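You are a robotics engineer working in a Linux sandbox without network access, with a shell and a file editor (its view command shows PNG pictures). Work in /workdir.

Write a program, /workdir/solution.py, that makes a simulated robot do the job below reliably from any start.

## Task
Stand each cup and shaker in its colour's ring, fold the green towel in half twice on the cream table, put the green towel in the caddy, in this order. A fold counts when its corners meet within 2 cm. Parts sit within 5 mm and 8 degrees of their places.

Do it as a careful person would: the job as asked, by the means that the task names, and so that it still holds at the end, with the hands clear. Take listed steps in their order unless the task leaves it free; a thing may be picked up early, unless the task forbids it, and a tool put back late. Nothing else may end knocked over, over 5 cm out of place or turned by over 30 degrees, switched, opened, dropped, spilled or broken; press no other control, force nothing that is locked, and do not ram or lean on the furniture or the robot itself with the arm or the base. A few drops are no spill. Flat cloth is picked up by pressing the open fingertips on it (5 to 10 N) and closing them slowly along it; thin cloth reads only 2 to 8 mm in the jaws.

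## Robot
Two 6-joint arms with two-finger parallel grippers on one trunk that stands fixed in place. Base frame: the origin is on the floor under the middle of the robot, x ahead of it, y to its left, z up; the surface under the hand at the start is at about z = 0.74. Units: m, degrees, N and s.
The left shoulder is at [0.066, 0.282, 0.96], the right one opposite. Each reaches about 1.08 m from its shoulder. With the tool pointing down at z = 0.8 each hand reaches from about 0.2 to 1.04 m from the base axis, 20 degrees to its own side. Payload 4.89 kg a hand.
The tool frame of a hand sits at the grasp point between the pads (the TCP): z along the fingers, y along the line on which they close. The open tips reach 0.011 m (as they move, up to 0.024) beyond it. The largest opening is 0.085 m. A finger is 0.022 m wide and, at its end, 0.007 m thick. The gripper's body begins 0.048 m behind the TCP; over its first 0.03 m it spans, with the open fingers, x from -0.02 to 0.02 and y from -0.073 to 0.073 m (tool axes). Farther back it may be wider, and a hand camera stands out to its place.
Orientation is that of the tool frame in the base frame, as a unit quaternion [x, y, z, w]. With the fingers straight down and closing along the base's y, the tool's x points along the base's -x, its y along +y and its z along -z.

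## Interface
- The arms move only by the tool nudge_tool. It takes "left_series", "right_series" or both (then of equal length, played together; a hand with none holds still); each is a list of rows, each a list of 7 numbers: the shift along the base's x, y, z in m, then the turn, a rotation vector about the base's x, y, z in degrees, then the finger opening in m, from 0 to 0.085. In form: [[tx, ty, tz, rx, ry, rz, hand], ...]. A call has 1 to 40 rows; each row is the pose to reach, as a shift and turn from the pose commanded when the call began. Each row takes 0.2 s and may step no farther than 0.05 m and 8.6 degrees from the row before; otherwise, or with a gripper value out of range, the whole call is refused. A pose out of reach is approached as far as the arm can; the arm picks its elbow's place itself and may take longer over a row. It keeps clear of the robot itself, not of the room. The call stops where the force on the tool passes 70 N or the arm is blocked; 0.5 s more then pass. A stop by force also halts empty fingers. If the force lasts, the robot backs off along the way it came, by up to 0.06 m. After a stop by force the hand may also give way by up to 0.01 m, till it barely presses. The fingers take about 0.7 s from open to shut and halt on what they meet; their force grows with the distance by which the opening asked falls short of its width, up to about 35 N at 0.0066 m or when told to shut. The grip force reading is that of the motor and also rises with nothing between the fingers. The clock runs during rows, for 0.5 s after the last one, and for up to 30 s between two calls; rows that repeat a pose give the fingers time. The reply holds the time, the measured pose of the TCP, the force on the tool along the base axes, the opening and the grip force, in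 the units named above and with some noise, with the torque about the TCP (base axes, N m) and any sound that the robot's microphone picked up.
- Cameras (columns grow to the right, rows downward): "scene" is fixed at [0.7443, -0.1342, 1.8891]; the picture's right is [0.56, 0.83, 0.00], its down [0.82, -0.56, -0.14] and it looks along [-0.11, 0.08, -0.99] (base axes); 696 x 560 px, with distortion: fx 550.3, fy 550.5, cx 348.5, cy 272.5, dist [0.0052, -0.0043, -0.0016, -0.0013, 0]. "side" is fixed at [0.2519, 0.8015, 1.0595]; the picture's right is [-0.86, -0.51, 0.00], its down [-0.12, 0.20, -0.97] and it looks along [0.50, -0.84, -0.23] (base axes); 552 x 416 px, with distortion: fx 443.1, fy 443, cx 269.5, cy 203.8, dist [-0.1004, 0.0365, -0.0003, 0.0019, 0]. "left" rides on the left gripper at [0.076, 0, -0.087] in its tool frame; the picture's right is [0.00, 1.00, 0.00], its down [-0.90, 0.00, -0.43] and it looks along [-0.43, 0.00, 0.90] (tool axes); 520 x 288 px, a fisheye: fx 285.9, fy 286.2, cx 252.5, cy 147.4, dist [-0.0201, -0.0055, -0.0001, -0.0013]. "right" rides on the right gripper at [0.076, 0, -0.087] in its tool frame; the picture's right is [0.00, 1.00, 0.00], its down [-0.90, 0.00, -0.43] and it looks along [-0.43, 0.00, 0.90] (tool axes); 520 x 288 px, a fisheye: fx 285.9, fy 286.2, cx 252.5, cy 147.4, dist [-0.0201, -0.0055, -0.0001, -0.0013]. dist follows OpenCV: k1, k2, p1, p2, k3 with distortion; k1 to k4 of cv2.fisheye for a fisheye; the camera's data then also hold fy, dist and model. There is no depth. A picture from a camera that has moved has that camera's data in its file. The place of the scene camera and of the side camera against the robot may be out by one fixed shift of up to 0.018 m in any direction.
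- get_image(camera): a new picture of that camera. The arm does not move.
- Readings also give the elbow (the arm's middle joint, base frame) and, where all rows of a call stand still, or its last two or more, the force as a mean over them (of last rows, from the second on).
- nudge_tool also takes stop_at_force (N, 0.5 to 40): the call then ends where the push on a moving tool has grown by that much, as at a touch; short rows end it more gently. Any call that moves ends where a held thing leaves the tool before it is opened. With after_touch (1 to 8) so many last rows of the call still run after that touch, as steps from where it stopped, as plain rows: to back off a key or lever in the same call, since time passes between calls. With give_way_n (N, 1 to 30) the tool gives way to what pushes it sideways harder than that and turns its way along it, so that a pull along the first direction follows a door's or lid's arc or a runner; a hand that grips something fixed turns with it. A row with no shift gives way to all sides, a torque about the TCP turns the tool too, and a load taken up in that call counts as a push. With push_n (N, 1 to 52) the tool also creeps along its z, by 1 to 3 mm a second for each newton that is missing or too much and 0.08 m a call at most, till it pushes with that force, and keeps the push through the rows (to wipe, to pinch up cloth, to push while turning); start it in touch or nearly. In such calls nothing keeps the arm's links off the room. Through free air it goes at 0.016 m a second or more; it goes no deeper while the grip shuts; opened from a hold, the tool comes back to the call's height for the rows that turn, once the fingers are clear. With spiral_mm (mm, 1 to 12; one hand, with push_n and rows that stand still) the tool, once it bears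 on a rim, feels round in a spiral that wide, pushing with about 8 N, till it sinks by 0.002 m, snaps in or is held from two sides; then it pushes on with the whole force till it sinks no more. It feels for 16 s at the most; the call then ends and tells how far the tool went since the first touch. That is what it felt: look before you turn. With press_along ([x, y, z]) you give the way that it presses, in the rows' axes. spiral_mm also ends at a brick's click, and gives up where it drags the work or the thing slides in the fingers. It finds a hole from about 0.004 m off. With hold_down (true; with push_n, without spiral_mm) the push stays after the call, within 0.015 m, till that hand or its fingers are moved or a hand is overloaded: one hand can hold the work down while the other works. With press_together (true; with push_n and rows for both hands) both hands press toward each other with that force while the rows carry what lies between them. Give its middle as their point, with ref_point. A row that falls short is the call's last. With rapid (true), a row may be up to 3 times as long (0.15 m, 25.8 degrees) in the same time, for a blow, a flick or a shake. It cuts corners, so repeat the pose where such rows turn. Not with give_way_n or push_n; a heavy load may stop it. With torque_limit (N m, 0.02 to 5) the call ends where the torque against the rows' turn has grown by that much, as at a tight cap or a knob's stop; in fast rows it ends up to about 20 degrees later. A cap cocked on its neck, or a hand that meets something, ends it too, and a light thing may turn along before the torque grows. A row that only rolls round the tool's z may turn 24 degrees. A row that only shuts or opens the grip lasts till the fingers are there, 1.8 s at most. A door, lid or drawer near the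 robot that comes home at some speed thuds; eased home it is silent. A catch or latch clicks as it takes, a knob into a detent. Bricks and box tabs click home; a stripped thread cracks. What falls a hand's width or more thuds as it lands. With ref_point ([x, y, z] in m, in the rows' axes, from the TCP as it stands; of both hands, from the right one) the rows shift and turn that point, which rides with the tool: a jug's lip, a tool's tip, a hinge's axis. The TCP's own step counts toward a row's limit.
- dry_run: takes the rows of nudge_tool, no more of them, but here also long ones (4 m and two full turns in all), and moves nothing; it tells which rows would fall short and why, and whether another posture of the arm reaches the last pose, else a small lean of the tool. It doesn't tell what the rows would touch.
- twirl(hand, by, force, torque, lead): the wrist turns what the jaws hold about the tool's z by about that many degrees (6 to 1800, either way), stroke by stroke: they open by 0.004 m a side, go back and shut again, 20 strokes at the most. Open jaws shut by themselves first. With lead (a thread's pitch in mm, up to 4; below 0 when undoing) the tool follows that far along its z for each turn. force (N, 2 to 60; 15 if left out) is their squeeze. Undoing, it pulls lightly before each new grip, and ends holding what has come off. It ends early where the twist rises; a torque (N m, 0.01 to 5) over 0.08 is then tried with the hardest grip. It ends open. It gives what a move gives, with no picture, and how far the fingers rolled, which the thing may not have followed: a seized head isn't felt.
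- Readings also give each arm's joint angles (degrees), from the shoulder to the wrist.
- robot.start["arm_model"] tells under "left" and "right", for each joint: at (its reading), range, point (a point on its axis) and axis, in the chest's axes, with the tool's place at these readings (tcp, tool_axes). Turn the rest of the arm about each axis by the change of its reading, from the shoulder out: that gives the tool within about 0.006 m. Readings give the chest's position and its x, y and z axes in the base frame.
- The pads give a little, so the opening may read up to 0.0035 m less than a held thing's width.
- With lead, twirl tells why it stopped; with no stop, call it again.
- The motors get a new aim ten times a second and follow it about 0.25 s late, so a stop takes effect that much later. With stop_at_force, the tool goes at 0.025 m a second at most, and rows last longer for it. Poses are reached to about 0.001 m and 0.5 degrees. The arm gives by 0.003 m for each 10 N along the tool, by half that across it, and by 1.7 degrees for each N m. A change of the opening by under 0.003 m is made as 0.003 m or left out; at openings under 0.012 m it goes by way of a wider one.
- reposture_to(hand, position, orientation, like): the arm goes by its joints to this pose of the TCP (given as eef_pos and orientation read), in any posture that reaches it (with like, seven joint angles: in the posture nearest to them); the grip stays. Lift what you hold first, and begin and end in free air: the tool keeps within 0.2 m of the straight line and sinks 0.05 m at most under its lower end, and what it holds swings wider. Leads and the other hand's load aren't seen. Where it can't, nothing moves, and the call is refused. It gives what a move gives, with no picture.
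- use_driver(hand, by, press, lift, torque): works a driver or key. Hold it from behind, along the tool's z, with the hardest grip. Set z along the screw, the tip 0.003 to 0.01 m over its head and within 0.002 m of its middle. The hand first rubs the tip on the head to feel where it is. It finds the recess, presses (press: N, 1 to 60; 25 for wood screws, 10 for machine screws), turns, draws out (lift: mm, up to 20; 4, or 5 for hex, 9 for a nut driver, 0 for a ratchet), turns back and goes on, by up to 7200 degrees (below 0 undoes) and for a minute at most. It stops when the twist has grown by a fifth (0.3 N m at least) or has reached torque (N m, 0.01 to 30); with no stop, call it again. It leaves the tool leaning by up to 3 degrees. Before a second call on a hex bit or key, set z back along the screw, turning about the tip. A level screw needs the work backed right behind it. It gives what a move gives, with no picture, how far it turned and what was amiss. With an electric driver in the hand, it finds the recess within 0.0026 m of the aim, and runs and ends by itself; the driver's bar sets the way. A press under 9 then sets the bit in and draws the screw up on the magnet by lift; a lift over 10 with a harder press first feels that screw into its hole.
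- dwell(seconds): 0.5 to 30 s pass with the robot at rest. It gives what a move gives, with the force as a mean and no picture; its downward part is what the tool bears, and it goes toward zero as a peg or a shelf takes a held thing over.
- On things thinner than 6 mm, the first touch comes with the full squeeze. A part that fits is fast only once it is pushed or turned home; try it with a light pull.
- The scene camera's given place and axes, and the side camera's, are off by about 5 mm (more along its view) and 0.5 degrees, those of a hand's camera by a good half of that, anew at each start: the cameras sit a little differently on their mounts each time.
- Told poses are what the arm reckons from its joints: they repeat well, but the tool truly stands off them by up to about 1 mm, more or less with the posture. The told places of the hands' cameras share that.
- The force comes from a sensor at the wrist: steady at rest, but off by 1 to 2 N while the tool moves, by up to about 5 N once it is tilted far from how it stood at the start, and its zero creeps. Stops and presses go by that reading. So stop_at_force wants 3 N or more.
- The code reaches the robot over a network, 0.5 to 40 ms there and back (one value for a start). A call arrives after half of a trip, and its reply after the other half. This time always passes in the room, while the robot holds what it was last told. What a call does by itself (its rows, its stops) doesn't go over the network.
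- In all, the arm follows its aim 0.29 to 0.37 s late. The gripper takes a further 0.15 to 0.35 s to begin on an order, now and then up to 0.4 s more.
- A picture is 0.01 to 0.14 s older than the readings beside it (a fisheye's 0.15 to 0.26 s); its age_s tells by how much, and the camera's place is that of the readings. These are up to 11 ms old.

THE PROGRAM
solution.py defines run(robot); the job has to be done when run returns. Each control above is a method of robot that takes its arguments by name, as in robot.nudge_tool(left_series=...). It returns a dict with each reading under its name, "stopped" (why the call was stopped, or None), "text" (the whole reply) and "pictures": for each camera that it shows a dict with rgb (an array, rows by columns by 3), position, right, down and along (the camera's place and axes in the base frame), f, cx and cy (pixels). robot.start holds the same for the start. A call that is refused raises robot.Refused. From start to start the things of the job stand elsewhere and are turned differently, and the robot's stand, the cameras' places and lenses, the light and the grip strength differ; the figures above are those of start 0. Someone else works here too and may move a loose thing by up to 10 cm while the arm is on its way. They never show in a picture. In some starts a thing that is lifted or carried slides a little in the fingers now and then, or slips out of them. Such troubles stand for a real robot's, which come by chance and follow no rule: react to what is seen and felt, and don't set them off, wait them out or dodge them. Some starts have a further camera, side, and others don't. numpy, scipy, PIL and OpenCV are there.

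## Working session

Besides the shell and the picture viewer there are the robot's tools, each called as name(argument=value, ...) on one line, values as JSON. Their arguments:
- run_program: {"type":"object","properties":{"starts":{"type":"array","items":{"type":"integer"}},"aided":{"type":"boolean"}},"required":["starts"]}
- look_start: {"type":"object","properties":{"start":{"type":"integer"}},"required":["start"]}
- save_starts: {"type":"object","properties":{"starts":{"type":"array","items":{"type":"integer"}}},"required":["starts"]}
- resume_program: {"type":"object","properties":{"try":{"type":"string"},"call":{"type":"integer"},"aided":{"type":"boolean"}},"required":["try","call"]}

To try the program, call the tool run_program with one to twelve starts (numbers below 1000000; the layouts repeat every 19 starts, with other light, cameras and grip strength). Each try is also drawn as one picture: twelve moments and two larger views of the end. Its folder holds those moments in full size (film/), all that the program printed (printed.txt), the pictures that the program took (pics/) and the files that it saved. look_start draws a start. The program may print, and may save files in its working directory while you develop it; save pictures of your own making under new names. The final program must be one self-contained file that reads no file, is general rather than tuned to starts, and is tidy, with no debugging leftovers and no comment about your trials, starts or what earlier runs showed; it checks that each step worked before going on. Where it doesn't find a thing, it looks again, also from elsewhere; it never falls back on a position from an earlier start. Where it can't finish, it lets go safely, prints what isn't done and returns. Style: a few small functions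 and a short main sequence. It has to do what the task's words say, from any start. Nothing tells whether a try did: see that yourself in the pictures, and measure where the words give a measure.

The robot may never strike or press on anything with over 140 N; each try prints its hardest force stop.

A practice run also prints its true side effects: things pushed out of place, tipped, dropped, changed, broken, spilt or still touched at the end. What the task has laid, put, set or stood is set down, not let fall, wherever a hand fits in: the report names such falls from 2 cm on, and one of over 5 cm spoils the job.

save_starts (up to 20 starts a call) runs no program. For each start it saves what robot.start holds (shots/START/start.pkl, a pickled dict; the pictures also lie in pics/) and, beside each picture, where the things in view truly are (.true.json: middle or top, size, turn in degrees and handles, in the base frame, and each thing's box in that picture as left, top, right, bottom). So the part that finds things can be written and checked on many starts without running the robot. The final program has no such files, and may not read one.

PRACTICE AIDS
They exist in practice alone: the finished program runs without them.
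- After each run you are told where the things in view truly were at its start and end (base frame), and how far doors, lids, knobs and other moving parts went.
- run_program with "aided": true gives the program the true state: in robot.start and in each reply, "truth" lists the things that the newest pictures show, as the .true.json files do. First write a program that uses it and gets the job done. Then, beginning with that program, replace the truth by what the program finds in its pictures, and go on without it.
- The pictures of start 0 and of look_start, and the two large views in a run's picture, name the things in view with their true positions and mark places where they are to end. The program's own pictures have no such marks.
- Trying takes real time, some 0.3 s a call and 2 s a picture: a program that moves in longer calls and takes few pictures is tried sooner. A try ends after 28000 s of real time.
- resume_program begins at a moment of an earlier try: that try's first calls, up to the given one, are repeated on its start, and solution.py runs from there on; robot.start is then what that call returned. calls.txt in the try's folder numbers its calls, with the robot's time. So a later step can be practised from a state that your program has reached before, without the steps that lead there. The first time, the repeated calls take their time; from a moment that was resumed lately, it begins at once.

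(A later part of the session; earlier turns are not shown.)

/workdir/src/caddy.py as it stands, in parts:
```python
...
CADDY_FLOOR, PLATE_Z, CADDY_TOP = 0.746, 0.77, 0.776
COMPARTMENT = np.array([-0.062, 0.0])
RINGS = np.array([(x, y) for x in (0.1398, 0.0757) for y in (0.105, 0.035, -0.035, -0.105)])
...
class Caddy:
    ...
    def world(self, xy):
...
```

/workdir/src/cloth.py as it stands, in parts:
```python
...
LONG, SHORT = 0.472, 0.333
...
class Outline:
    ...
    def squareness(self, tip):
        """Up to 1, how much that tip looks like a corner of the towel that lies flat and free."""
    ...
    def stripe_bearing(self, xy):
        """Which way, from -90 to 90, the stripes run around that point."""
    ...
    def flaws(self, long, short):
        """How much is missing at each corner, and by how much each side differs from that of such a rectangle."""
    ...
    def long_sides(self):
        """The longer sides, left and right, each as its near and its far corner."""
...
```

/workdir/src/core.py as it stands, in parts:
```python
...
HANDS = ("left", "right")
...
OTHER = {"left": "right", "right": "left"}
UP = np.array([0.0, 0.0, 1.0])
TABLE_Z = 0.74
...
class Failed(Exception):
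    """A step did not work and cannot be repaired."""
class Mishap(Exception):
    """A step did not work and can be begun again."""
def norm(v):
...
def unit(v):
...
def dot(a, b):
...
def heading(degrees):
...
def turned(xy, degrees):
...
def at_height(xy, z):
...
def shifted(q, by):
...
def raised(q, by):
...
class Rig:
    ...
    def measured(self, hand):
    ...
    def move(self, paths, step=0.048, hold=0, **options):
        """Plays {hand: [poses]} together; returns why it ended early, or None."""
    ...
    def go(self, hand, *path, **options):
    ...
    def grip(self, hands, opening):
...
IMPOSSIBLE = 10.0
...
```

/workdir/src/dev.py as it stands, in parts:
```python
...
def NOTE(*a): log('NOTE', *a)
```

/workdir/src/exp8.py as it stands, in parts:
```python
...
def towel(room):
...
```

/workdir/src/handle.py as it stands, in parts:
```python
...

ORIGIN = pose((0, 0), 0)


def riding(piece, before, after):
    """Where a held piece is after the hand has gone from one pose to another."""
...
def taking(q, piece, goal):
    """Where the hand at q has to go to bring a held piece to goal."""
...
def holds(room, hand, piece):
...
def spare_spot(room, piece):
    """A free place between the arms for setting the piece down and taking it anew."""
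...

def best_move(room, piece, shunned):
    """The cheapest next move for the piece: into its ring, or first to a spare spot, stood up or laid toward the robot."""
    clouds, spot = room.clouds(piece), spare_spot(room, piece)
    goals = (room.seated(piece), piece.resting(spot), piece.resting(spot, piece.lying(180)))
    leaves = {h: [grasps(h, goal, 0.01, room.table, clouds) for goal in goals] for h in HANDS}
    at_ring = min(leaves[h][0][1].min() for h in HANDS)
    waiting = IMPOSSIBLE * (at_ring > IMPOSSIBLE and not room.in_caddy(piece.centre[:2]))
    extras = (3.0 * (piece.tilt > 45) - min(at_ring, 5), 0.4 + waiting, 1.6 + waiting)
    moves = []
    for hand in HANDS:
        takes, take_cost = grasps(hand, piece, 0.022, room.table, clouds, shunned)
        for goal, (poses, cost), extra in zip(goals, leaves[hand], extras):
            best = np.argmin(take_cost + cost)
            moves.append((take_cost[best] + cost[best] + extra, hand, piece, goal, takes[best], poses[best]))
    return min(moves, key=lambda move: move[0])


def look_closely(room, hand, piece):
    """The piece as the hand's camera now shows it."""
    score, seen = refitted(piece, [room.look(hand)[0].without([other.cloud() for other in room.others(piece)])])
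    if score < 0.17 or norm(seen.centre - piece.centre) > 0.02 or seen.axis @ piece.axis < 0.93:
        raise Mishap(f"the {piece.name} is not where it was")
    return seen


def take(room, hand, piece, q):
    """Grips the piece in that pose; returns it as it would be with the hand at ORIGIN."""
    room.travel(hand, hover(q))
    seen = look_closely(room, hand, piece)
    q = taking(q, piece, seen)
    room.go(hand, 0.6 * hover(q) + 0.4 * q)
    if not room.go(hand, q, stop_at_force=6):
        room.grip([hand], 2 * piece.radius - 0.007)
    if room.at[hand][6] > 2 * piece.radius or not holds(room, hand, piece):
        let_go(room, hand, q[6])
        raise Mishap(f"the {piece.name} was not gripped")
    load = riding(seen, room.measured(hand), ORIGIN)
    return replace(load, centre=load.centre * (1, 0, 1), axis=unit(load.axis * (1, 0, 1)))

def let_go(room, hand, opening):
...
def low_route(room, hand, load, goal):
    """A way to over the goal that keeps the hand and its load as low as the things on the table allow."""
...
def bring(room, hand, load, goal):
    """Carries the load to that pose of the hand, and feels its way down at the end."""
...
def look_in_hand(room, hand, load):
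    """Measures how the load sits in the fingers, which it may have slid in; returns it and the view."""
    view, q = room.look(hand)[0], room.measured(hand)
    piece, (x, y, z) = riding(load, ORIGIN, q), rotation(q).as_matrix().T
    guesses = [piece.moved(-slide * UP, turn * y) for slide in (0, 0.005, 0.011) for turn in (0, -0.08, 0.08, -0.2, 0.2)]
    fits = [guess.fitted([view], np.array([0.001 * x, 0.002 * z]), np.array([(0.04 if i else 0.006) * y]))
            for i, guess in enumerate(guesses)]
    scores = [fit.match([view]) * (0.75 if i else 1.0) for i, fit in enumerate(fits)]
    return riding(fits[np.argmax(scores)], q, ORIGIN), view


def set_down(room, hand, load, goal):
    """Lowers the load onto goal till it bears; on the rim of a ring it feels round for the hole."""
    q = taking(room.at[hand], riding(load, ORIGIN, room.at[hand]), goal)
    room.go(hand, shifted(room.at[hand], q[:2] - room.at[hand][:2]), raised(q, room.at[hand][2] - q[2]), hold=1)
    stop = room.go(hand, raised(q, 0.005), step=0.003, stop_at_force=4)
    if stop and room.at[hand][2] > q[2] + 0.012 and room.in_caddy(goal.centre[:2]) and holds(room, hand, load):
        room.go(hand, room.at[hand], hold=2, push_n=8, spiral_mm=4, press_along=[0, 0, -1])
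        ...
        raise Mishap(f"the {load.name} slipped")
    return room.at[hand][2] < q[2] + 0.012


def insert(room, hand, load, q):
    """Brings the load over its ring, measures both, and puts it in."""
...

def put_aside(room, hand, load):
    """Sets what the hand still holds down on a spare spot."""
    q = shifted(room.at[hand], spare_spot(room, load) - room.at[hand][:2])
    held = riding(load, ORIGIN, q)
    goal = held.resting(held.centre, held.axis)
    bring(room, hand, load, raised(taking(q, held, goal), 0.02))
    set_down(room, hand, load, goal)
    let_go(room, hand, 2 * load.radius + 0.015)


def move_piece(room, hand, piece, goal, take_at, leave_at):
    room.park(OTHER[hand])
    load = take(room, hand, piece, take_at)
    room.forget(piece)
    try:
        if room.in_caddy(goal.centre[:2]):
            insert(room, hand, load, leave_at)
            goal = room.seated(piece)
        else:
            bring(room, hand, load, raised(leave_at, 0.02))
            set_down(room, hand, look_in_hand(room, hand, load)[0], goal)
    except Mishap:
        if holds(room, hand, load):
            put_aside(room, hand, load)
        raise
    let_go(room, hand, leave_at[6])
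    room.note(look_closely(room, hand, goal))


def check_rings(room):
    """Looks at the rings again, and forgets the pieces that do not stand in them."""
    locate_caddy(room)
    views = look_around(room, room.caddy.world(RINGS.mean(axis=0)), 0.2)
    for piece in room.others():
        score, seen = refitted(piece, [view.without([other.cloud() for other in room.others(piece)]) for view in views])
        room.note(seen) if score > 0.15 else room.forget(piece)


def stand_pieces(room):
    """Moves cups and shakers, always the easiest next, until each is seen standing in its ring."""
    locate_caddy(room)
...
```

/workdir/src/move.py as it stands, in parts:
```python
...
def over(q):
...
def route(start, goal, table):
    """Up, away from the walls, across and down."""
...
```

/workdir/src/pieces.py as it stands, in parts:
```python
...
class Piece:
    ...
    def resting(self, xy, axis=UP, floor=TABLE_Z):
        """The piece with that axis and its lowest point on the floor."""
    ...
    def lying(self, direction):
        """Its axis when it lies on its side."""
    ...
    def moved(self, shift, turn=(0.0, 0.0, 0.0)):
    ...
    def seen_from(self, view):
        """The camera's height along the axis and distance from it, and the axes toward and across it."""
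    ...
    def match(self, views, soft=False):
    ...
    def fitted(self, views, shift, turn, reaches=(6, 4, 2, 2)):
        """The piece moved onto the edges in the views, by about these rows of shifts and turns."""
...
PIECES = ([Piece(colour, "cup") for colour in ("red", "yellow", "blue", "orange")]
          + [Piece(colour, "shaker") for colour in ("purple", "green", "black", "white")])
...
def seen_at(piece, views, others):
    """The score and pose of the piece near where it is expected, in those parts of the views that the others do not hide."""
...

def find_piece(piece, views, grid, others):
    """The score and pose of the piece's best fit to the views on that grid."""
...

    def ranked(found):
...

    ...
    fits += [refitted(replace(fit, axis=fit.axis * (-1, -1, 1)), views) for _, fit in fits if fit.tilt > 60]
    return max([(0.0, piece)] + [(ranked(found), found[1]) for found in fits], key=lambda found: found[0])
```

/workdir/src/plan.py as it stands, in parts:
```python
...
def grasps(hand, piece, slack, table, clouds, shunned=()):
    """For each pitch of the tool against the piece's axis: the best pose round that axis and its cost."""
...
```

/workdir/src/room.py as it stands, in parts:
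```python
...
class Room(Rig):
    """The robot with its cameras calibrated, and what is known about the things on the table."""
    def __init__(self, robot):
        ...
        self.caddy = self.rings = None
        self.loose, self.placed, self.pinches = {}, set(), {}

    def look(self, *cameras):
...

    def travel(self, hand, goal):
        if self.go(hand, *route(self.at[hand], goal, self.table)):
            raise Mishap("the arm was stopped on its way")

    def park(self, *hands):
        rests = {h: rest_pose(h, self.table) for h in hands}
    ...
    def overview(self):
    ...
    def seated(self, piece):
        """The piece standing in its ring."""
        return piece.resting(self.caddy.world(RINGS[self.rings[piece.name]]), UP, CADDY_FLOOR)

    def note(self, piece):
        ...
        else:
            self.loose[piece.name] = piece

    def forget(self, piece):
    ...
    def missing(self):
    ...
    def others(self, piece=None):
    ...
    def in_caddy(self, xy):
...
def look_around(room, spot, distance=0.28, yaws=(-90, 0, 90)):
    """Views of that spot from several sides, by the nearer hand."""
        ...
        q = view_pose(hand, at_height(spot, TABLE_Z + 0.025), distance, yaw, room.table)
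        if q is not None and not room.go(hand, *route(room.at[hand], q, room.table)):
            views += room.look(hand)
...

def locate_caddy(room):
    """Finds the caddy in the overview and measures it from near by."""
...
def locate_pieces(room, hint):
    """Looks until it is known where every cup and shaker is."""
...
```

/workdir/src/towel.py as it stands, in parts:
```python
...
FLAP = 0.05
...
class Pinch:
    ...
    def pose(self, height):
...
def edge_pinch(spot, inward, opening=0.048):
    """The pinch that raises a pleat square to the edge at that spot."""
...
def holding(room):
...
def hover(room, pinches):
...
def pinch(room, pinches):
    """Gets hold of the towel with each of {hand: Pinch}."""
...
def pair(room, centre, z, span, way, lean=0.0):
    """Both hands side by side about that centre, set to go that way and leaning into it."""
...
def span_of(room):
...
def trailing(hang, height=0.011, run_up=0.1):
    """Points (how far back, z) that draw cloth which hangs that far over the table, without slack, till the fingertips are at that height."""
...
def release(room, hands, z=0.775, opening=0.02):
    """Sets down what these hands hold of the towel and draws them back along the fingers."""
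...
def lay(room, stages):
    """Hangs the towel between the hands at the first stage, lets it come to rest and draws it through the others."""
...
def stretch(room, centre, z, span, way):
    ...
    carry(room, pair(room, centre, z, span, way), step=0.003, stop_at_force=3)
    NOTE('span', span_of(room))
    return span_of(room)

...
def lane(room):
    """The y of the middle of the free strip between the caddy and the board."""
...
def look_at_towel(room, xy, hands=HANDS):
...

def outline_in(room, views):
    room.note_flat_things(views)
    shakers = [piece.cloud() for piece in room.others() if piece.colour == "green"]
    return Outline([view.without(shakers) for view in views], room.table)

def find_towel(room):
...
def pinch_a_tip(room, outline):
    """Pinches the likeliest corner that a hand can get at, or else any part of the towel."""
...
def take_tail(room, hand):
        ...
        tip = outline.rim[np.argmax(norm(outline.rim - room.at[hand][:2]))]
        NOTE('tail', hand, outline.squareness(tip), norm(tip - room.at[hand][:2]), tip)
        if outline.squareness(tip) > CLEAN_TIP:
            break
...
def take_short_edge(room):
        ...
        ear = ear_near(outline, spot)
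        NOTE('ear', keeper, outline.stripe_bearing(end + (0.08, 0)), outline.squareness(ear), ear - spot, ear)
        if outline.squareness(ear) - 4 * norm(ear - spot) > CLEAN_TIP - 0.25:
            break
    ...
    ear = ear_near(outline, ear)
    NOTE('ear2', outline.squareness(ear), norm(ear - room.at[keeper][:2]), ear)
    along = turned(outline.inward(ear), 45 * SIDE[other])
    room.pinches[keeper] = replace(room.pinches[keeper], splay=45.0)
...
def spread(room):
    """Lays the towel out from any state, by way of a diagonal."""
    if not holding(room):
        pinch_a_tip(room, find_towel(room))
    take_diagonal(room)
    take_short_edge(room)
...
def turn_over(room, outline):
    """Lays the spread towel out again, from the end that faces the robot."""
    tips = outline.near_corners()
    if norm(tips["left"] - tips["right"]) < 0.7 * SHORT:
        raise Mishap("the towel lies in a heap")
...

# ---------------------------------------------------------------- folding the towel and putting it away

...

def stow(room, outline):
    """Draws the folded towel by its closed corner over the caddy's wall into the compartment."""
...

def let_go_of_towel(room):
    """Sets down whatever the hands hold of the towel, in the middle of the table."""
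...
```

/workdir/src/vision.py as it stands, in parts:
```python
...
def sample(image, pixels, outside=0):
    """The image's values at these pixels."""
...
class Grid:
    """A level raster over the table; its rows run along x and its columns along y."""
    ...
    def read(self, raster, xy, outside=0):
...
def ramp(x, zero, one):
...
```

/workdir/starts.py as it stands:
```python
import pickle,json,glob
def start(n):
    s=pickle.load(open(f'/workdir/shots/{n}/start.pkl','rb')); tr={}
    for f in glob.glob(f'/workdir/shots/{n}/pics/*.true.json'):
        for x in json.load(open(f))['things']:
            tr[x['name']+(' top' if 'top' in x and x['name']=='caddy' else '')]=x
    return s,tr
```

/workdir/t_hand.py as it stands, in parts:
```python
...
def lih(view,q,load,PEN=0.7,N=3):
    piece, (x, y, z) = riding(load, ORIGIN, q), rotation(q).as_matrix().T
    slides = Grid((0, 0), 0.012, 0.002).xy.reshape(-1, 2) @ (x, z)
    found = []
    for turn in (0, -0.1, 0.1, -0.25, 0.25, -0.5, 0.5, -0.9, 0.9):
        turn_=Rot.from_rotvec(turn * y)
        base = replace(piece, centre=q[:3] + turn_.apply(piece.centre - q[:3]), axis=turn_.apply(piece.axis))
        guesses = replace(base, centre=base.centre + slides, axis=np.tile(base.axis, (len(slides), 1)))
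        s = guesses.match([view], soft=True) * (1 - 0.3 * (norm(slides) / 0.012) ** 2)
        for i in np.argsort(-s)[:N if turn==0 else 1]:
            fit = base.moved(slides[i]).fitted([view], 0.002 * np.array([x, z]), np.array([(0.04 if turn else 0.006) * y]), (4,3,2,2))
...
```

```bash
cd /workdir; python3 - <<'E'
def sub(path, *pairs):
    s=open(path).read()
    for a,b in pairs:
        assert s.count(a)==1,(path,a,s.count(a))
        s=s.replace(a,b)
    open(path,'w').write(s)
def between(path,a,b):
    s=open(path).read(); i=s.index(a); return s[i:s.index(b,i)] if b else s[i:]

sub('src/pieces.py',
('''def find_piece(piece, views, grid, others):''','''def mouth_first(cup, views):
    """The lying cup, turned end for end if the views show its dark hollow at the foot or none at the top."""
    vote, rings = 0.0, np.array([0.01, 0.017, 0.023, 0.0268])[:, None, None] * heading(np.arange(0, 360, 15))
    for view in views:
        height, distance = np.ravel(cup.seen_from(view)[:2])
        pixels = cup.pixels(view, at_height(rings, np.sign(height) * 0.035))
        light = sample(view.colour, pixels)[..., 2]
        in_view = ramp((abs(height) - 0.035) / distance, 0.15, 0.6) * sample(view.clear, pixels).mean() ** 4
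        vote += np.sign(height) * in_view * np.clip(np.median(light[3]) - np.quantile(light[:3], 0.2) - 0.4, -0.2, 0.3)
    return cup if vote > -0.03 else replace(cup, axis=cup.axis * (-1, -1, 1))


def find_piece(piece, views, grid, others):'''),
('''    return max([(0.0, piece)] + [(ranked(found), found[1]) for found in fits], key=lambda found: found[0])''',
'''    score, best = max([(0.0, piece)] + [(ranked(found), found[1]) for found in fits], key=lambda found: found[0])
    return score, mouth_first(best, views) if score and best.kind == "cup" and best.tilt > 60 else best'''))

sub('src/room.py',
('''        return piece.resting(self.caddy.world(RINGS[self.rings[piece.name]]), UP, CADDY_FLOOR)''',
'''        return replace(piece, sunk=PLATE_Z - CADDY_FLOOR).resting(self.caddy.world(RINGS[self.rings[piece.name]]), UP, PLATE_Z)'''),
('''            self.loose[piece.name] = piece
''','''            self.loose[piece.name] = replace(piece, sunk=0.0)
'''),
('''        self.loose, self.placed, self.pinches = {}, set(), {}
''','''        self.loose, self.placed, self.pinches, self.stowed = {}, set(), {}, False
'''),
('''    def travel(self, hand, goal):
        if self.go(hand, *route(self.at[hand], goal, self.table)):
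            raise Mishap("the arm was stopped on its way")

''','''    def travel(self, hand, goal):
        return self.go(hand, *route(self.at[hand], goal, self.table))

'''),
('''not room.go(hand, *route(room.at[hand], q, room.table))''','''not room.travel(hand, q)'''))

H='src/handle.py'
sub(H,
(between(H,'def best_move','def let_go'),'''def best_move(room, piece, shunned):
    """The cheapest next move for the piece: into its ring, or first to a spare spot, stood up or laid toward the robot."""
    clouds, spot = room.clouds(piece), spare_spot(room, piece)
    goals = (room.seated(piece), piece.resting(spot), piece.resting(spot, piece.lying(180)))
    leaves = {h: [grasps(h, goal, 0.01, room.table, clouds) for goal in goals] for h in HANDS}
    at_ring = min(leaves[h][0][1].min() for h in HANDS)
    waiting = np.inf if at_ring > IMPOSSIBLE and not room.in_caddy(piece.centre[:2]) else 0.0
    extras = (3.0 * (piece.tilt > 45) - min(at_ring, 5), 0.4 + waiting, 1.6 + waiting)
    moves = []
    for hand in HANDS:
        takes, take_cost = grasps(hand, piece, 0.022, room.table, clouds, shunned)
        for goal, (poses, leave_cost), extra in zip(goals, leaves[hand], extras):
            cost = np.where(take_cost + leave_cost < IMPOSSIBLE, take_cost + leave_cost + extra, np.inf)
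            moves.append((cost.min(), hand, piece, goal, takes[np.argmin(cost)], poses[np.argmin(cost)]))
    return min(moves, key=lambda move: move[0])


def look_closely(room, hand, piece):
    """The piece as the hand's camera now shows it."""
    score, seen = seen_at(piece, room.look(hand), room.others(piece))
    if score < (SEEN_IN_RING if piece.sunk else SEEN):
        raise Mishap(f"the {piece.name} is not where it was")
    return seen


def take(room, hand, piece, q):
    """Grips the piece in that pose; returns it as it would be with the hand at ORIGIN."""
    room.go(hand, 0.6 * hover(q) + 0.4 * q)
    if not room.go(hand, q, stop_at_force=6):
        room.grip([hand], 2 * piece.radius - 0.007)
    if room.at[hand][6] > 2 * piece.radius or not holds(room, hand, piece):
        let_go(room, hand, q[6])
        raise Mishap(f"the {piece.name} was not gripped")
    load = riding(piece, room.measured(hand), ORIGIN)
    return replace(load, centre=load.centre * (1, 0, 1), axis=unit(load.axis * (1, 0, 1)))


'''),
('''ORIGIN = pose((0, 0), 0)
''','''ORIGIN = pose((0, 0), 0)
SEEN, SEEN_IN_RING = 0.17, 0.11
'''),
(between(H,'    guesses = [piece.moved(-slide','def set_down'),'''    slides = Grid((0, 0), 0.012, 0.002).xy.reshape(-1, 2) @ (x, z)
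    guesses = replace(piece, centre=piece.centre + slides, axis=np.tile(piece.axis, (len(slides), 1)))
    likely = np.argsort(-guesses.match([view], soft=True) * (1 - 0.3 * (norm(slides) / 0.012) ** 2))[:3]
    fits = [piece.moved(slide).fitted([view], 0.002 * np.array([x, z]), np.array([0.006 * y]), (4, 3, 2, 2)) for slide in slides[likely]]
    return riding(max(fits, key=lambda fit: fit.match([view])), q, ORIGIN), view


'''),
('''    return room.at[hand][2] < q[2] + 0.012
''','''    return room.at[hand][2] < q[2] + 0.009
'''),
(between(H,'def put_aside',None),'''def put_aside(room, hand, load):
    """Sets what the hand still holds down on a spare spot."""
    q = shifted(room.at[hand], spare_spot(room, load) - room.at[hand][:2])
    held = riding(load, ORIGIN, q)
    q = taking(q, held, held.resting(held.centre, held.axis))
    room.go(hand, *low_route(room, hand, load, raised(q, 0.02)))
    room.go(hand, raised(room.at[hand], q[2] - 0.01 - room.at[hand][2]), step=0.004, stop_at_force=4)
    let_go(room, hand, 2 * load.radius + 0.015)


def move_piece(room, hand, piece, goal, take_at, leave_at):
    """Takes the piece to its goal; if it turns out to lie differently, only notes that."""
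    room.park(OTHER[hand])
    if room.travel(hand, hover(take_at)):
        raise Mishap("the arm was stopped on its way")
    seen = look_closely(room, hand, piece)
    if norm(seen.centre - piece.centre) > 0.02 or seen.axis @ piece.axis < 0.93:
        return room.note(seen)
    load = take(room, hand, seen, taking(take_at, piece, seen))
    room.forget(piece)
    try:
        if goal.sunk:
            insert(room, hand, load, leave_at)
        else:
            bring(room, hand, load, raised(leave_at, 0.02))
            set_down(room, hand, look_in_hand(room, hand, load)[0], goal)
    except Mishap:
        if holds(room, hand, load):
            put_aside(room, hand, load)
        raise
    let_go(room, hand, leave_at[6])
    room.note(look_closely(room, hand, room.seated(piece) if goal.sunk else goal))


def check_rings(room):
    """Looks at the rings again, and notes which pieces stand in them."""
    locate_caddy(room)
    views = look_around(room, room.caddy.world(RINGS.mean(axis=0)), 0.2)
    for piece in [room.seated(piece) for piece in PIECES if views and piece.name not in room.loose]:
        room.forget(piece)
        if seen_at(piece, views, room.others())[0] > SEEN_IN_RING:
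            room.note(piece)


def recover(room, hand, piece):
    """After a mishap: lifts the hand clear and forgets what may have been moved; returns where it happened."""
    spot = room.at[hand][:2]
    for other in [piece] + [other for other in room.loose.values() if norm(other.centre[:2] - spot) < 0.25]:
        room.forget(other)
    room.go(hand, over(room.at[hand]))
    if norm(spot - room.caddy.centre) < 0.3:
        check_rings(room)
    return spot


def stand_pieces(room):
    """Moves cups and shakers, always the easiest next, until each is seen standing in its ring."""
    locate_caddy(room)
    hint, shunned, mishaps = None, [], Counter()
    for _ in range(60):
        locate_pieces(room, hint)
        if not room.loose:
            check_rings(room)
            if not room.missing():
                return
            hint = room.caddy.centre
            continue
        moves = [best_move(room, piece, shunned) for piece in room.loose.values()]
        cost, hand, piece, *move = min(moves, key=lambda m: m[0] + 1.0 * (m[2].kind == "shaker") + 0.3 * mishaps[m[2].name])
        try:
            if cost == np.inf:
                raise Mishap(f"no hand can get at the {piece.name}")
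            move_piece(room, hand, piece, *move)
        except Mishap as mishap:
            mishaps[piece.name] += 1
            if mishaps[piece.name] > 7:
                raise
            print("Trying again:", mishap)
            shunned.append(move[1])
            hint = recover(room, hand, piece)
    raise Failed("the cups and shakers do not stay where they are put")
'''))

T='src/towel.py'
sub(T,
("    NOTE('span', span_of(room))\n",""),
("        NOTE('tail', hand, outline.squareness(tip), norm(tip - room.at[hand][:2]), tip)\n",""),
("        NOTE('ear', keeper, outline.stripe_bearing(end + (0.08, 0)), outline.squareness(ear), ear - spot, ear)\n",""),
("    NOTE('ear2', outline.squareness(ear), norm(ear - room.at[keeper][:2]), ear)\n",""),
('''def outline_in(room, views):''','''def outline_in(room, views, z=TABLE_Z + 0.002):'''),
('''for view in views], room.table)''','''for view in views], room.table, z)'''),
('''    if not holding(room):
        pinch_a_tip(room, find_towel(room))
''','''    pinch_a_tip(room, find_towel(room))
'''),
('< 0.7 * SHORT','< 0.6 * SHORT'),
(between(T,'# ---------------------------------------------------------------- folding the towel','def stow'),'''def lay_out(room):
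    """Spreads the towel and turns it over until it lies flat, but for the flap where it was held; returns its outline."""
    outline = look_at_towel(room, spread(room))
    for _ in range(4):
        outline = look_at_towel(room, turn_over(room, outline))
        gaps, errors = outline.flaws(LONG, SHORT)
        if gaps.max() < 0.0105 and abs(errors + (FLAP + 0.004, 0, FLAP + 0.004, 0)).max() < 0.014:
            return outline
    raise Mishap("the towel does not come to lie flat")


# ---------------------------------------------------------------- folding the towel and putting it away

SIZES = ((LONG, SHORT), (SHORT, LONG / 2), (LONG / 2, SHORT / 2))
FOLD_WAYS = (315, 0)
FOLD_LEANS = (30, 50)
FOLD_OPENINGS = (0.048, 0.051)


def halving_line(outline, folds):
    """Where the line that halves the towel meets its left and its right edge."""
    sides = outline.long_sides()
    if folds:
        return {h: side.mean(axis=0) for h, side in sides.items()}
    ends = np.array([near + LONG / 2 * unit(far - near) for near, far in sides.values()])
    middle = ends.mean(axis=0)
    stripes = heading(np.mean([outline.stripe_bearing(middle + 0.55 * (end - middle)) % 180 for end in ends]))
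    return {h: middle + dot(end - middle, stripes) * stripes for h, end in zip(sides, ends)}


def fold(room, outline, folds):
    """Lifts the towel, folded that often so far, by the ends of its halving line, and trails both halves onto the table."""
    spots = halving_line(outline, folds)
    pinch(room, {h: edge_pinch(spots[h], spots[OTHER[h]] - spots[h], FOLD_OPENINGS[folds]) for h in HANDS})
    way, half, span = FOLD_WAYS[folds], SIZES[folds][0] / 2, span_of(room)
    centre = np.array([max(room.table[0] - 0.12, 0.56) - 0.08 * folds, lane(room)])
    hang = half - 0.015
    lay(room, [pair(room, centre + (hang - half / 2 - back) * heading(way), z, span, way, FOLD_LEANS[folds])
               for back, z in trailing(hang)])
    release(room, HANDS)
    outline = look_at_towel(room, centre)
    check_fold(outline, folds + 1)
    return outline


def check_fold(outline, folds):
    """The layers lie on each other if their common outline is the rectangle that so many folds make."""
    gaps, errors = outline.flaws(*SIZES[folds])
    if gaps.max() > 0.016 or errors.max() > 0.0105 or errors.min() < -0.015:
        raise Mishap("the towel's corners do not meet")


'''),
('''def let_go_of_towel(room):''','''def check_stowed(room):
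    views = look_around(room, room.caddy.world(COMPARTMENT), 0.28, [0])
    outline = outline_in(room, views or room.overview(), CADDY_FLOOR + 0.006)
    outside = abs(turned(outline.rim - room.caddy.centre, -room.caddy.yaw) - COMPARTMENT) - COMPARTMENT_HALF
    gaps, errors = outline.flaws(*SIZES[2])
    if outside.max() > 0.018 or gaps.max() > 0.028 or errors.max() > 0.028 or outline.area < 0.85 * np.prod(SIZES[2]):
        raise Mishap("the towel does not lie folded in the caddy")


def let_go_of_towel(room):'''))
open(T,'a').write('''

def put_towel_away(room):
    """Lays the towel out, folds it twice and stows it; begins again when a step fails."""
    for _ in range(8):
        try:
            outline = lay_out(room)
            for folds in (0, 1):
                outline = fold(room, outline, folds)
            locate_caddy(room)
            stow(room, outline)
            check_stowed(room)
            room.stowed = True
            return
        except Mishap as mishap:
            print("Trying again:", mishap)
            let_go_of_towel(room)
    raise Failed("the towel could not be folded and stowed")
''')
open('src/main.py','w').write('''

# ---------------------------------------------------------------- the job

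def run(robot):
    room = Room(robot)
    try:
        stand_pieces(room)
        put_towel_away(room)
        check_rings(room)
    except (Failed, Mishap) as trouble:
        print("Stopped:", trouble)
    let_go_of_towel(room)
    room.park(*HANDS)
    undone = [f"the {piece.name} is not in its ring" for piece in PIECES if piece.name not in room.placed]
    undone += [] if room.stowed else ["the towel is not folded and in the caddy"]
    print("Not done: " + "; ".join(undone) if undone else "Done.")
''')
sub('src/caddy.py',('COMPARTMENT = np.array([-0.062, 0.0])','COMPARTMENT, COMPARTMENT_HALF = np.array([-0.062, 0.0]), np.array([0.112, 0.149])'))
E
cat t_fake.py; cat hook0.py; cat t_find.py | head -50
```

```text
# kinematic stand-in for the robot: catches exceptions and impossible poses before a real try
import sys,os,numpy as np
from scipy.spatial.transform import Rotation as Rot
from starts import start
class Fake:
    class Refused(Exception): pass
    def __init__(s,n):
        s.start,tr=start(n); s.start['truth']=list(tr.values()); s.r={k:v for k,v in s.start.items() if k!='pictures'}; s.r['stopped']=None; s.r['text']=''; s.poses=[]
    def nudge_tool(s,**k):
        r=dict(s.r)
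        for h in ('left','right'):
            rows=k.get(h+'_series')
            if rows:
                rows=np.array(rows); assert len(rows)<=40 and np.isfinite(rows).all(); R=Rot.from_rotvec(np.vstack([[0,0,0],rows[:,3:6]]),degrees=True)
                assert np.degrees((R[1:]*R[:-1].inv()).magnitude()).max()<=8.6, 'turn'
                assert np.linalg.norm(np.diff(np.vstack([[0,0,0],rows[:,:3]]),axis=0),axis=1).max()<=(0.15 if k.get('rapid') else 0.05)
                r[h+'_eef_pos']=np.array(r[h+'_eef_pos'])+rows[-1,:3]; r[h+'_orientation']=(R[-1]*Rot.from_quat(r[h+'_orientation'])).as_quat(); r[h+'_width']=max(rows[-1,6],0.002); n=len(rows)
                s.poses.append((h,r[h+'_eef_pos'],r[h+'_orientation']))
        r['t']+=0.5+0.2*n; s.r=r; return r
    def dwell(s,seconds): return s.r
    def get_image(s,camera): return dict(pictures={camera:s.start['pictures'][camera]},truth=s.start['truth'])
if __name__=='__main__':
    n=int(sys.argv[1]); f=Fake(n); os.makedirs(f'/tmp/fake_start{n}',exist_ok=True); os.chdir(f'/tmp/fake_start{n}'); os.system('rm -f log.txt shots.pkl')
    g={'__name__':'sol'}; exec(compile(open('/workdir/solution.py').read(),'/workdir/solution.py','exec'),g)
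    if len(sys.argv)>2: exec(sys.argv[2],g)
    g['run'](f)
import time
_play=Rig.play; BAD=[]
def play(s,hands,rows,options):
    for i,h in enumerate(hands):
        c,rad,reach,roll=arm_shape(h,rows[:,i]); x,y,z=np.moveaxis(c-at_height(s.table,TABLE_Z),-1,0); wall=(np.minimum(0.4-x,y+0.6)-rad).min()
        if wall<0.005 or reach.min()<0.002 or reach.max()>0.66 or roll.max()>168: BAD.append('%s %s wall %.3f reach %.3f %.3f roll %.0f %s'%(TAG[0][-30:],h,wall,reach.min(),reach.max(),roll.max(),np.round(rows[-1,i],2)))
    return _play(s,hands,rows,options)
Rig.play=play
Room.look=lambda s,*c:[View(s.robot.start['pictures']['scene'],s.white['scene'])]
Caddy.fitted=lambda s,v:(s,1.0)
def locate_caddy(room):
    room.overview(); room.caddy=Caddy(room.table+(0.065,-0.39),0.0); room.rings=dict(zip([p.name for p in PIECES],[0,1,2,3,7,6,5,4])); look_around(room,room.caddy.world(RINGS.mean(0)),0.25,[0])
class O(Outline):
    def __init__(s, centre, size, yaw, table):
        s.grid=grid=Grid(table, TABLE_HALF+0.02, 0.002); xy=turned(grid.xy-centre,-yaw)
        s.mask=(abs(xy)<np.array(size)/2).all(-1).astype(np.uint8); s.green=(s.mask*(abs((xy[...,0]+0.02)%0.08-0.02)>0.004)).astype(np.float32)
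        c=max(cv2.findContours(s.mask,cv2.RETR_EXTERNAL,cv2.CHAIN_APPROX_NONE)[0],key=cv2.contourArea); s.rim=grid.xy[c[:,0,1],c[:,0,0]]; s.points=grid.xy[s.mask>0]; s.area=len(s.points)*4e-6; s.centre=s.points.mean(0)
from tu import *
from starts import start
def calib(run):
    if not os.path.exists(run+'/room.pkl'):
        s,t=start(int(run.split('start')[1])); P=s['pictures']; T=find_table(P['scene']); W=table_colours(P,T)
        M={h:find_mount([P[h]],[pose_of(np.array(s[h+'_eef_pos']),Rot.from_quat(s[h+'_orientation']),0.085)]) for h in HANDS}
        pickle.dump((T,W,M),open(run+'/room.pkl','wb'))
    return pickle.load(open(run+'/room.pkl','rb'))
def mkview(d,cal):
    T,W,M=cal; return View(mounted(d['pic'],q_of(d,d['cam']),M[d['cam']]) if d['cam'] in HANDS else d['pic'],W[d['cam']],[q_of(d,h) for h in HANDS])
if __name__=='__main__':
  ims=[]
  for run in sorted(glob.glob('runs/'+sys.argv[1])):
    D=load(run); tr=truth(D[:8]); cal=calib(run); T=cal[0]
    V=[mkview(d,cal) for d in D if d['tag']=='survey' and d['cam']=='left'][:3]
    got=[]; t0=time.time(); out=[]; G=Grid(T,TABLE_HALF,0.005)
    for p in PIECES:
        sc,f=find_piece(p,V,G,got); x=tr[NAMES[p.name]]
        if not sc: out.append(p.colour+' NONE'); continue
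        got.append(f); e=norm(f.centre-x['centre'])*1e3
        out.append('%s %.2f e%.0f t%.0f/%d%s'%(p.colour[:3],sc,e,f.tilt,x['tilt'],'!!' if e>6 or abs(f.tilt-x['tilt'])>6 else ''))
    print(run[-2:],' | '.join(out),'%.0fs'%(time.time()-t0))
    if len(sys.argv)>2: print('   absent',[round(float(find_piece(p,V,G,got)[0]),2) for p in PIECES])
    ims.append(draw(V[0],got,1.5))
  montage('v/o.png',ims,2,780)
```

```bash
cd /workdir; awk '/STATE 1 True/{f=1} f' runs/027_start1/log.txt | cut -c1-230 | head -40; HALF=0.27 python3 tw.py 4 500 "'checked' in tag" '027_start1' '027_start9' '027_start6' '027_start18'
```

```text
STATE 1 True area 1.02 [3, 7, 3, 4] [4, 0, 4, 6] true [8, 5, 334, 337, 331, 339] z [5, 0, 0, 1]
== T/lift_by_middle   1 
#114 nudge t=211.9 real=852   | l [0.4783, 0.0753, 0.9019] F[0.2, -0.4, -0.1] w0.0460 | r [0.627, -0.0734, 0.9023] F[0.3, -0.1, 0.3] w0.0460
#115 nudge t=213.6 real=855   | l [0.4781, 0.0752, 0.7868] F[0.8, -0.1, -0.1] w0.0460 | r [0.6268, -0.0737, 0.7866] F[0.0, 0.2, -0.2] w0.0460
#116 nudge t=215.6 real=862 {'stop_at_force': 5} stopped in row 5 (left hand): the force on the tool changed by as much as was asked; the c | l [0.4782, 0.0752, 0.7643] F[0.9, 0.0, 1.1] w0.0460 | r [0.6273, -0.0738, 0.7644] F[0.0,
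#117 nudge t=216.6 real=867   | l [0.4783, 0.0752, 0.7638] F[0.0, 0.8, 5.5] w0.0464 | r [0.6274, -0.0738, 0.764] F[0.0, -0.6, 4.3] w0.0464
#118 nudge t=217.5 real=872   | l [0.4783, 0.0752, 0.7639] F[-0.1, 0.8, 5.2] w0.0464 | r [0.6275, -0.0737, 0.7639] F[-0.7, -0.6, 6.3] w0.0464
#119 nudge t=225.3 real=920   | l [0.4791, 0.0745, 0.7668] F[0.1, 0.7, 7.3] w0.0048 | r [0.6278, -0.0735, 0.7663] F[-0.6, 0.0, 6.3] w0.0055
#120 nudge t=227.0 real=936   | l [0.4779, 0.0743, 0.7789] F[-0.2, -0.3, -1.1] w0.0024 | r [0.6271, -0.0736, 0.7784] F[-0.3, 0.2, -0.3] w0.0035
#121 nudge t=228.3 real=943   | l [0.4783, 0.0745, 0.8199] F[0.0, -0.4, -0.7] w0.0024 | r [0.6269, -0.0736, 0.8185] F[-0.1, 0.1, -0.5] w0.0035
#122 dwell t=229.4 real=947 {'seconds': 0.5}  | l [0.4782, 0.0745, 0.8199] F[0.2, -0.6, -0.8] w0.0024 | r [0.6269, -0.0736, 0.8186] F[-0.2, 0.2, -0.4] w0.0035
#123 pic left T/lift_by_middle [[0.379, -0.01, 0.746], [0.374, -0.021, 0.741], [0.577, 0.177, 0.741], [0.565, 0.176, 0.742]] 0.42
#124 pic right T/lift_by_middle [[0.379, -0.01, 0.746], [0.374, -0.021, 0.741], [0.577, 0.177, 0.741], [0.565, 0.176, 0.742]] 0.42
RES tent 1 True w [2, 4] drawn [[29, 29], [31, 32]] true was [[-164, -170, 167, 170]] now [[-130, -141, 142, 133]] drawn [[34, 28, 25, 37]]
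#125 nudge t=232.3 real=966 {'stop_at_force': 8} stopped in row 3 (right hand): the force on the tool changed by as much as was asked; the  | l [0.4785, 0.074, 0.7795] F[0.4, -0.2, 2.5] w0.0024 | r [0.6272, -0.073, 0.78] F[-0.4, 0
#126 nudge t=233.8 real=974   | l [0.478, 0.0747, 0.7786] F[0.3, -0.6, 0.5] w0.0205 | r [0.6274, -0.0738, 0.7791] F[-0.1, 0.2, 0.4] w0.0196
#127 nudge t=235.4 real=981   | l [0.478, 0.0748, 0.9046] F[-0.2, 0.2, -0.2] w0.0205 | r [0.6268, -0.0742, 0.9046] F[-0.2, 0.4, 0.0] w0.0196
=> lift_by_middle False
== T/smooth   
#128 nudge t=240.3 real=986   | l [0.6156, 0.0611, 0.8911] F[0.1, -0.2, 0.3] w0.0847 | r [0.4922, -0.0578, 0.8917] F[-0.1, 0.3, 0.1] w0.0851
#129 nudge t=242.1 real=989   | l [0.6142, 0.0613, 0.776] F[0.2, 0.2, 0.4] w0.0847 | r [0.4906, -0.0588, 0.7754] F[0.2, -0.1, 0.6] w0.0851
#130 nudge t=244.1 real=994 {'stop_at_force': 5} stopped in row 5 (right hand): the force on the tool changed by as much as was asked; the  | l [0.6143, 0.0612, 0.7529] F[0.3, -0.3, 1.4] w0.0851 | r [0.4913, -0.0581, 0.7536] F[-0.
#131 nudge t=245.0 real=997   | l [0.6142, 0.0612, 0.7527] F[-0.3, 0.2, 2.3] w0.0851 | r [0.4913, -0.0581, 0.7534] F[-0.2, 0.1, 2.4] w0.0851
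#132 nudge t=248.2 real=1014 {'push_n': 4.0}  | l [0.6553, 0.1012, 0.7531] F[-3.8, -4.4, 3.7] w0.0851 | r [0.4489, -0.0984, 0.7536] F[5.1, 5.3, 4.0] w0.0851
== T/checked  [0.553, 0.001] 1 
#133 nudge t=251.3 real=1027   | l [0.5546, 0.1728, 1.0581] F[0.7, -0.3, -0.6] w0.0847 | r [0.5517, -0.1701, 1.0577] F[0.0, 0.0, -0.2] w0.0851
#134 dwell t=252.3 real=1029 {'seconds': 0.5}  | l [0.5546, 0.1727, 1.058] F[1.2, -0.3, -0.7] w0.0847 | r [0.5517, -0.1704, 1.0582] F[-0.2, 0.3, -0.4] w0.0851
#135 pic left T/checked [[0.439, -0.119, 0.743], [0.359, -0.032, 0.741], [0.602, 0.198, 0.741], [0.683, 0.107, 0.743]] 0.4
#136 pic right T/checked [[0.439, -0.119, 0.743], [0.359, -0.032, 0.741], [0.602, 0.198, 0.741], [0.683, 0.107, 0.743]] 0.4
STATE 1 False area 0.79 [5, 5, 6, 4] [-3, -50, 5, -49] true [118, 122, 333, 335, 356, 353] z [2, 0, 0, 2]
!! checked Mishap the towel's corners do not meet
MISHAP the towel's corners do not meet
== T/let_go_of_towel  
9
```

View /workdir/v/o.png

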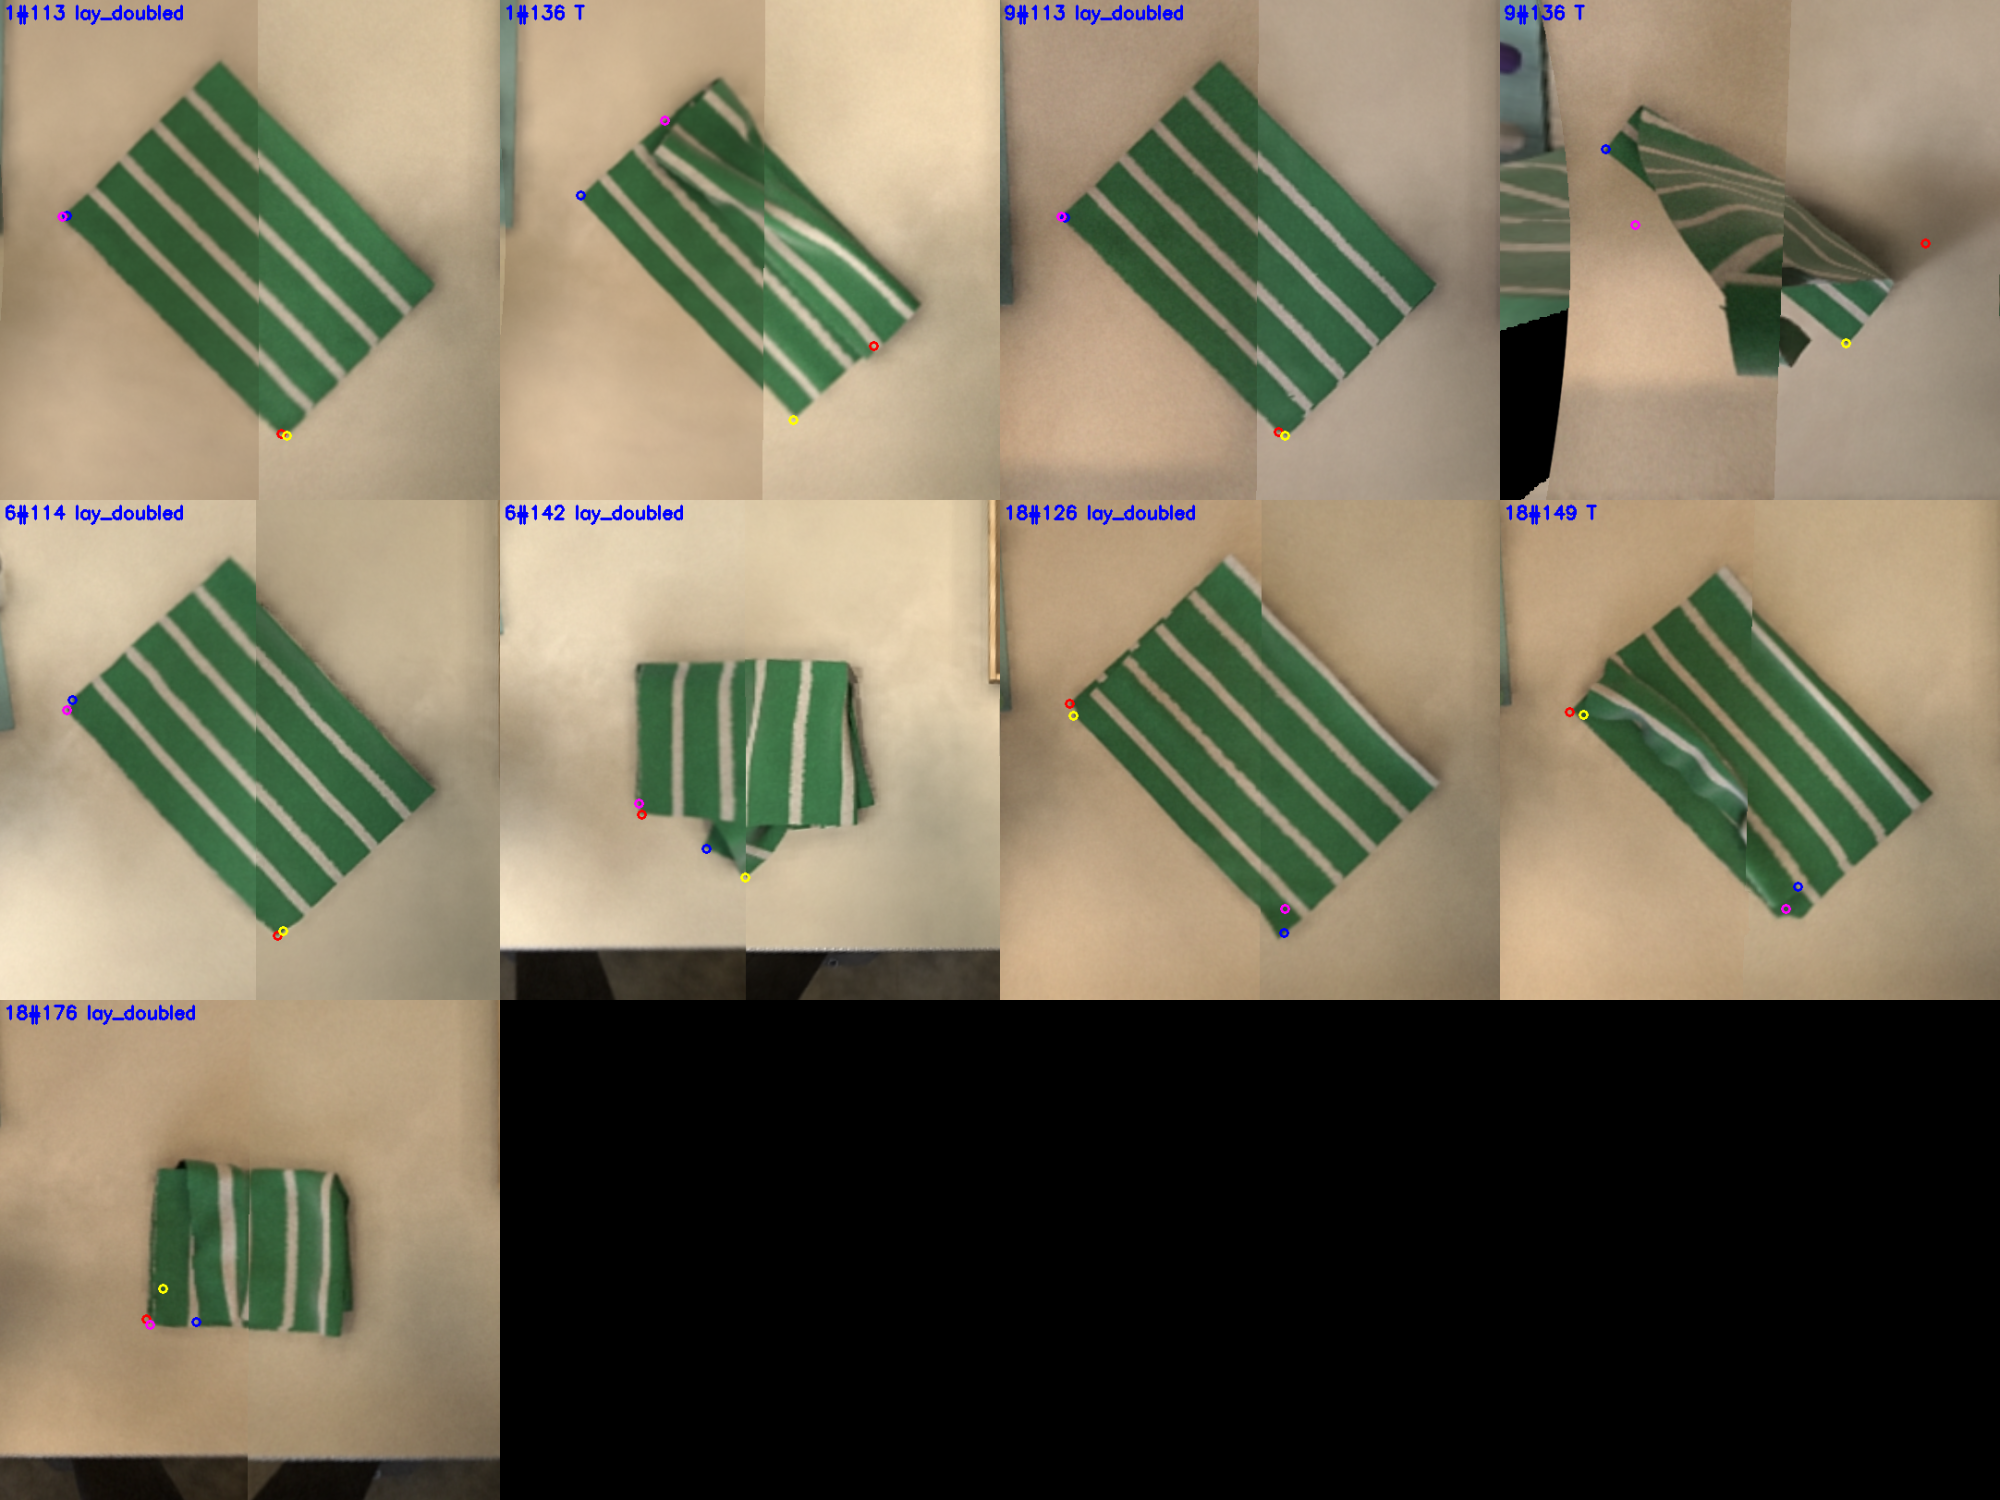

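```bash
cd /workdir; for r in runs/027_start* runs/026_start*; do echo -n "${r#runs/}: "; grep -E '^NOTE (tail|span)' $r/log.txt | awk '{if($2=="tail") printf "tail(%s %s) ",$4,$5; else printf "span %s | ",$3}'; echo; done; grep -h 'real=' runs/014_start*/log.txt | awk '{print $3,$4}' | sort -t= -k3 -n | tail -1; for r in runs/014_start*; do grep 'real=' $r/log.txt | tail -1 | cut -c1-40; done
```

```text
027_start0: tail(0.723 0.4069) span 0.4736 | span 0.272 | 
027_start1: tail(0.7872 0.4428) span 0.4736 | span 0.2847 | 
027_start11: tail(0.7376 0.439) span 0.4736 | span 0.2885 | 
027_start13: tail(0.9266 0.3885) span 0.4394 | tail(0.6748 0.3376) span 0.4294 | tail(0.7433 0.3785) span 0.4736 | span 0.2618 | 
027_start15: tail(0.7496 0.4396) span 0.473 | span 0.2848 | 
027_start17: tail(0.7573 0.4441) span 0.4736 | span 0.2845 | 
027_start18: tail(0.8974 0.3873) span 0.4731 | span 0.1958 | 
027_start3: tail(0.7658 0.3893) span 0.4736 | span 0.2862 | 
027_start4: tail(0.5898 0.4219) tail(0.574 0.4312) tail(0.6618 0.4387) span 0.473 | span 0.2823 | 
027_start5: tail(0.7057 0.4464) span 0.4736 | span 0.2883 | 
027_start6: tail(0.7699 0.414) span 0.4732 | span 0.2738 | 
027_start9: tail(0.7129 0.4411) span 0.4734 | span 0.2854 | 
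026_start0: tail(0.7496 0.4312) span 0.4849 | span 0.2751 | 
026_start1: tail(0.75 0.443) span 0.4607 | span 0.2993 | 
026_start10: tail(0.7774 0.4318) span 0.4856 | span 0.2938 | 
026_start12: tail(0.7573 0.4443) span 0.4851 | span 0.2914 | 
026_start14: tail(0.7404 0.4026) span 0.4866 | span 0.2542 | 
026_start16: tail(0.5779 0.3871) tail(0.7322 0.3998) span 0.4848 | span 0.2661 | 
026_start2: tail(0.6909 0.4102) span 0.4861 | span 0.2764 | 
026_start5: tail(0.735 0.4352) span 0.4616 | span 0.2798 | 
026_start6: tail(0.7687 0.437) span 0.4856 | span 0.2877 | 
026_start7: tail(0.751 0.4021) span 0.4605 | span 0.254 | 
026_start8: tail(0.7661 0.4313) span 0.4862 | span 0.2866 | 
026_start9: tail(0.7123 0.4401) span 0.4616 | span 0.2874 | 
t=1584.2 real=3788
#452 nudge t=884.1 real=2111   | r [0.42
#701 nudge t=1388.7 real=3297   | l [0.4
#797 nudge t=1524.1 real=3562   | l [0.4
#635 nudge t=1194.4 real=2386   | r [0.4
#505 nudge t=966.9 real=2751   | l [0.41
#510 nudge t=954.3 real=2707   | l [0.41
#594 nudge t=1164.2 real=2915   | l [0.4
#804 nudge t=1584.2 real=3788   | l [0.4
#531 nudge t=1058.3 real=2986   | l [0.4
#589 nudge t=1108.9 real=2721   | r [0.4
#590 nudge t=1085.0 real=2743   | l [0.4
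#534 nudge t=1055.3 real=2216   | r [0.4
```

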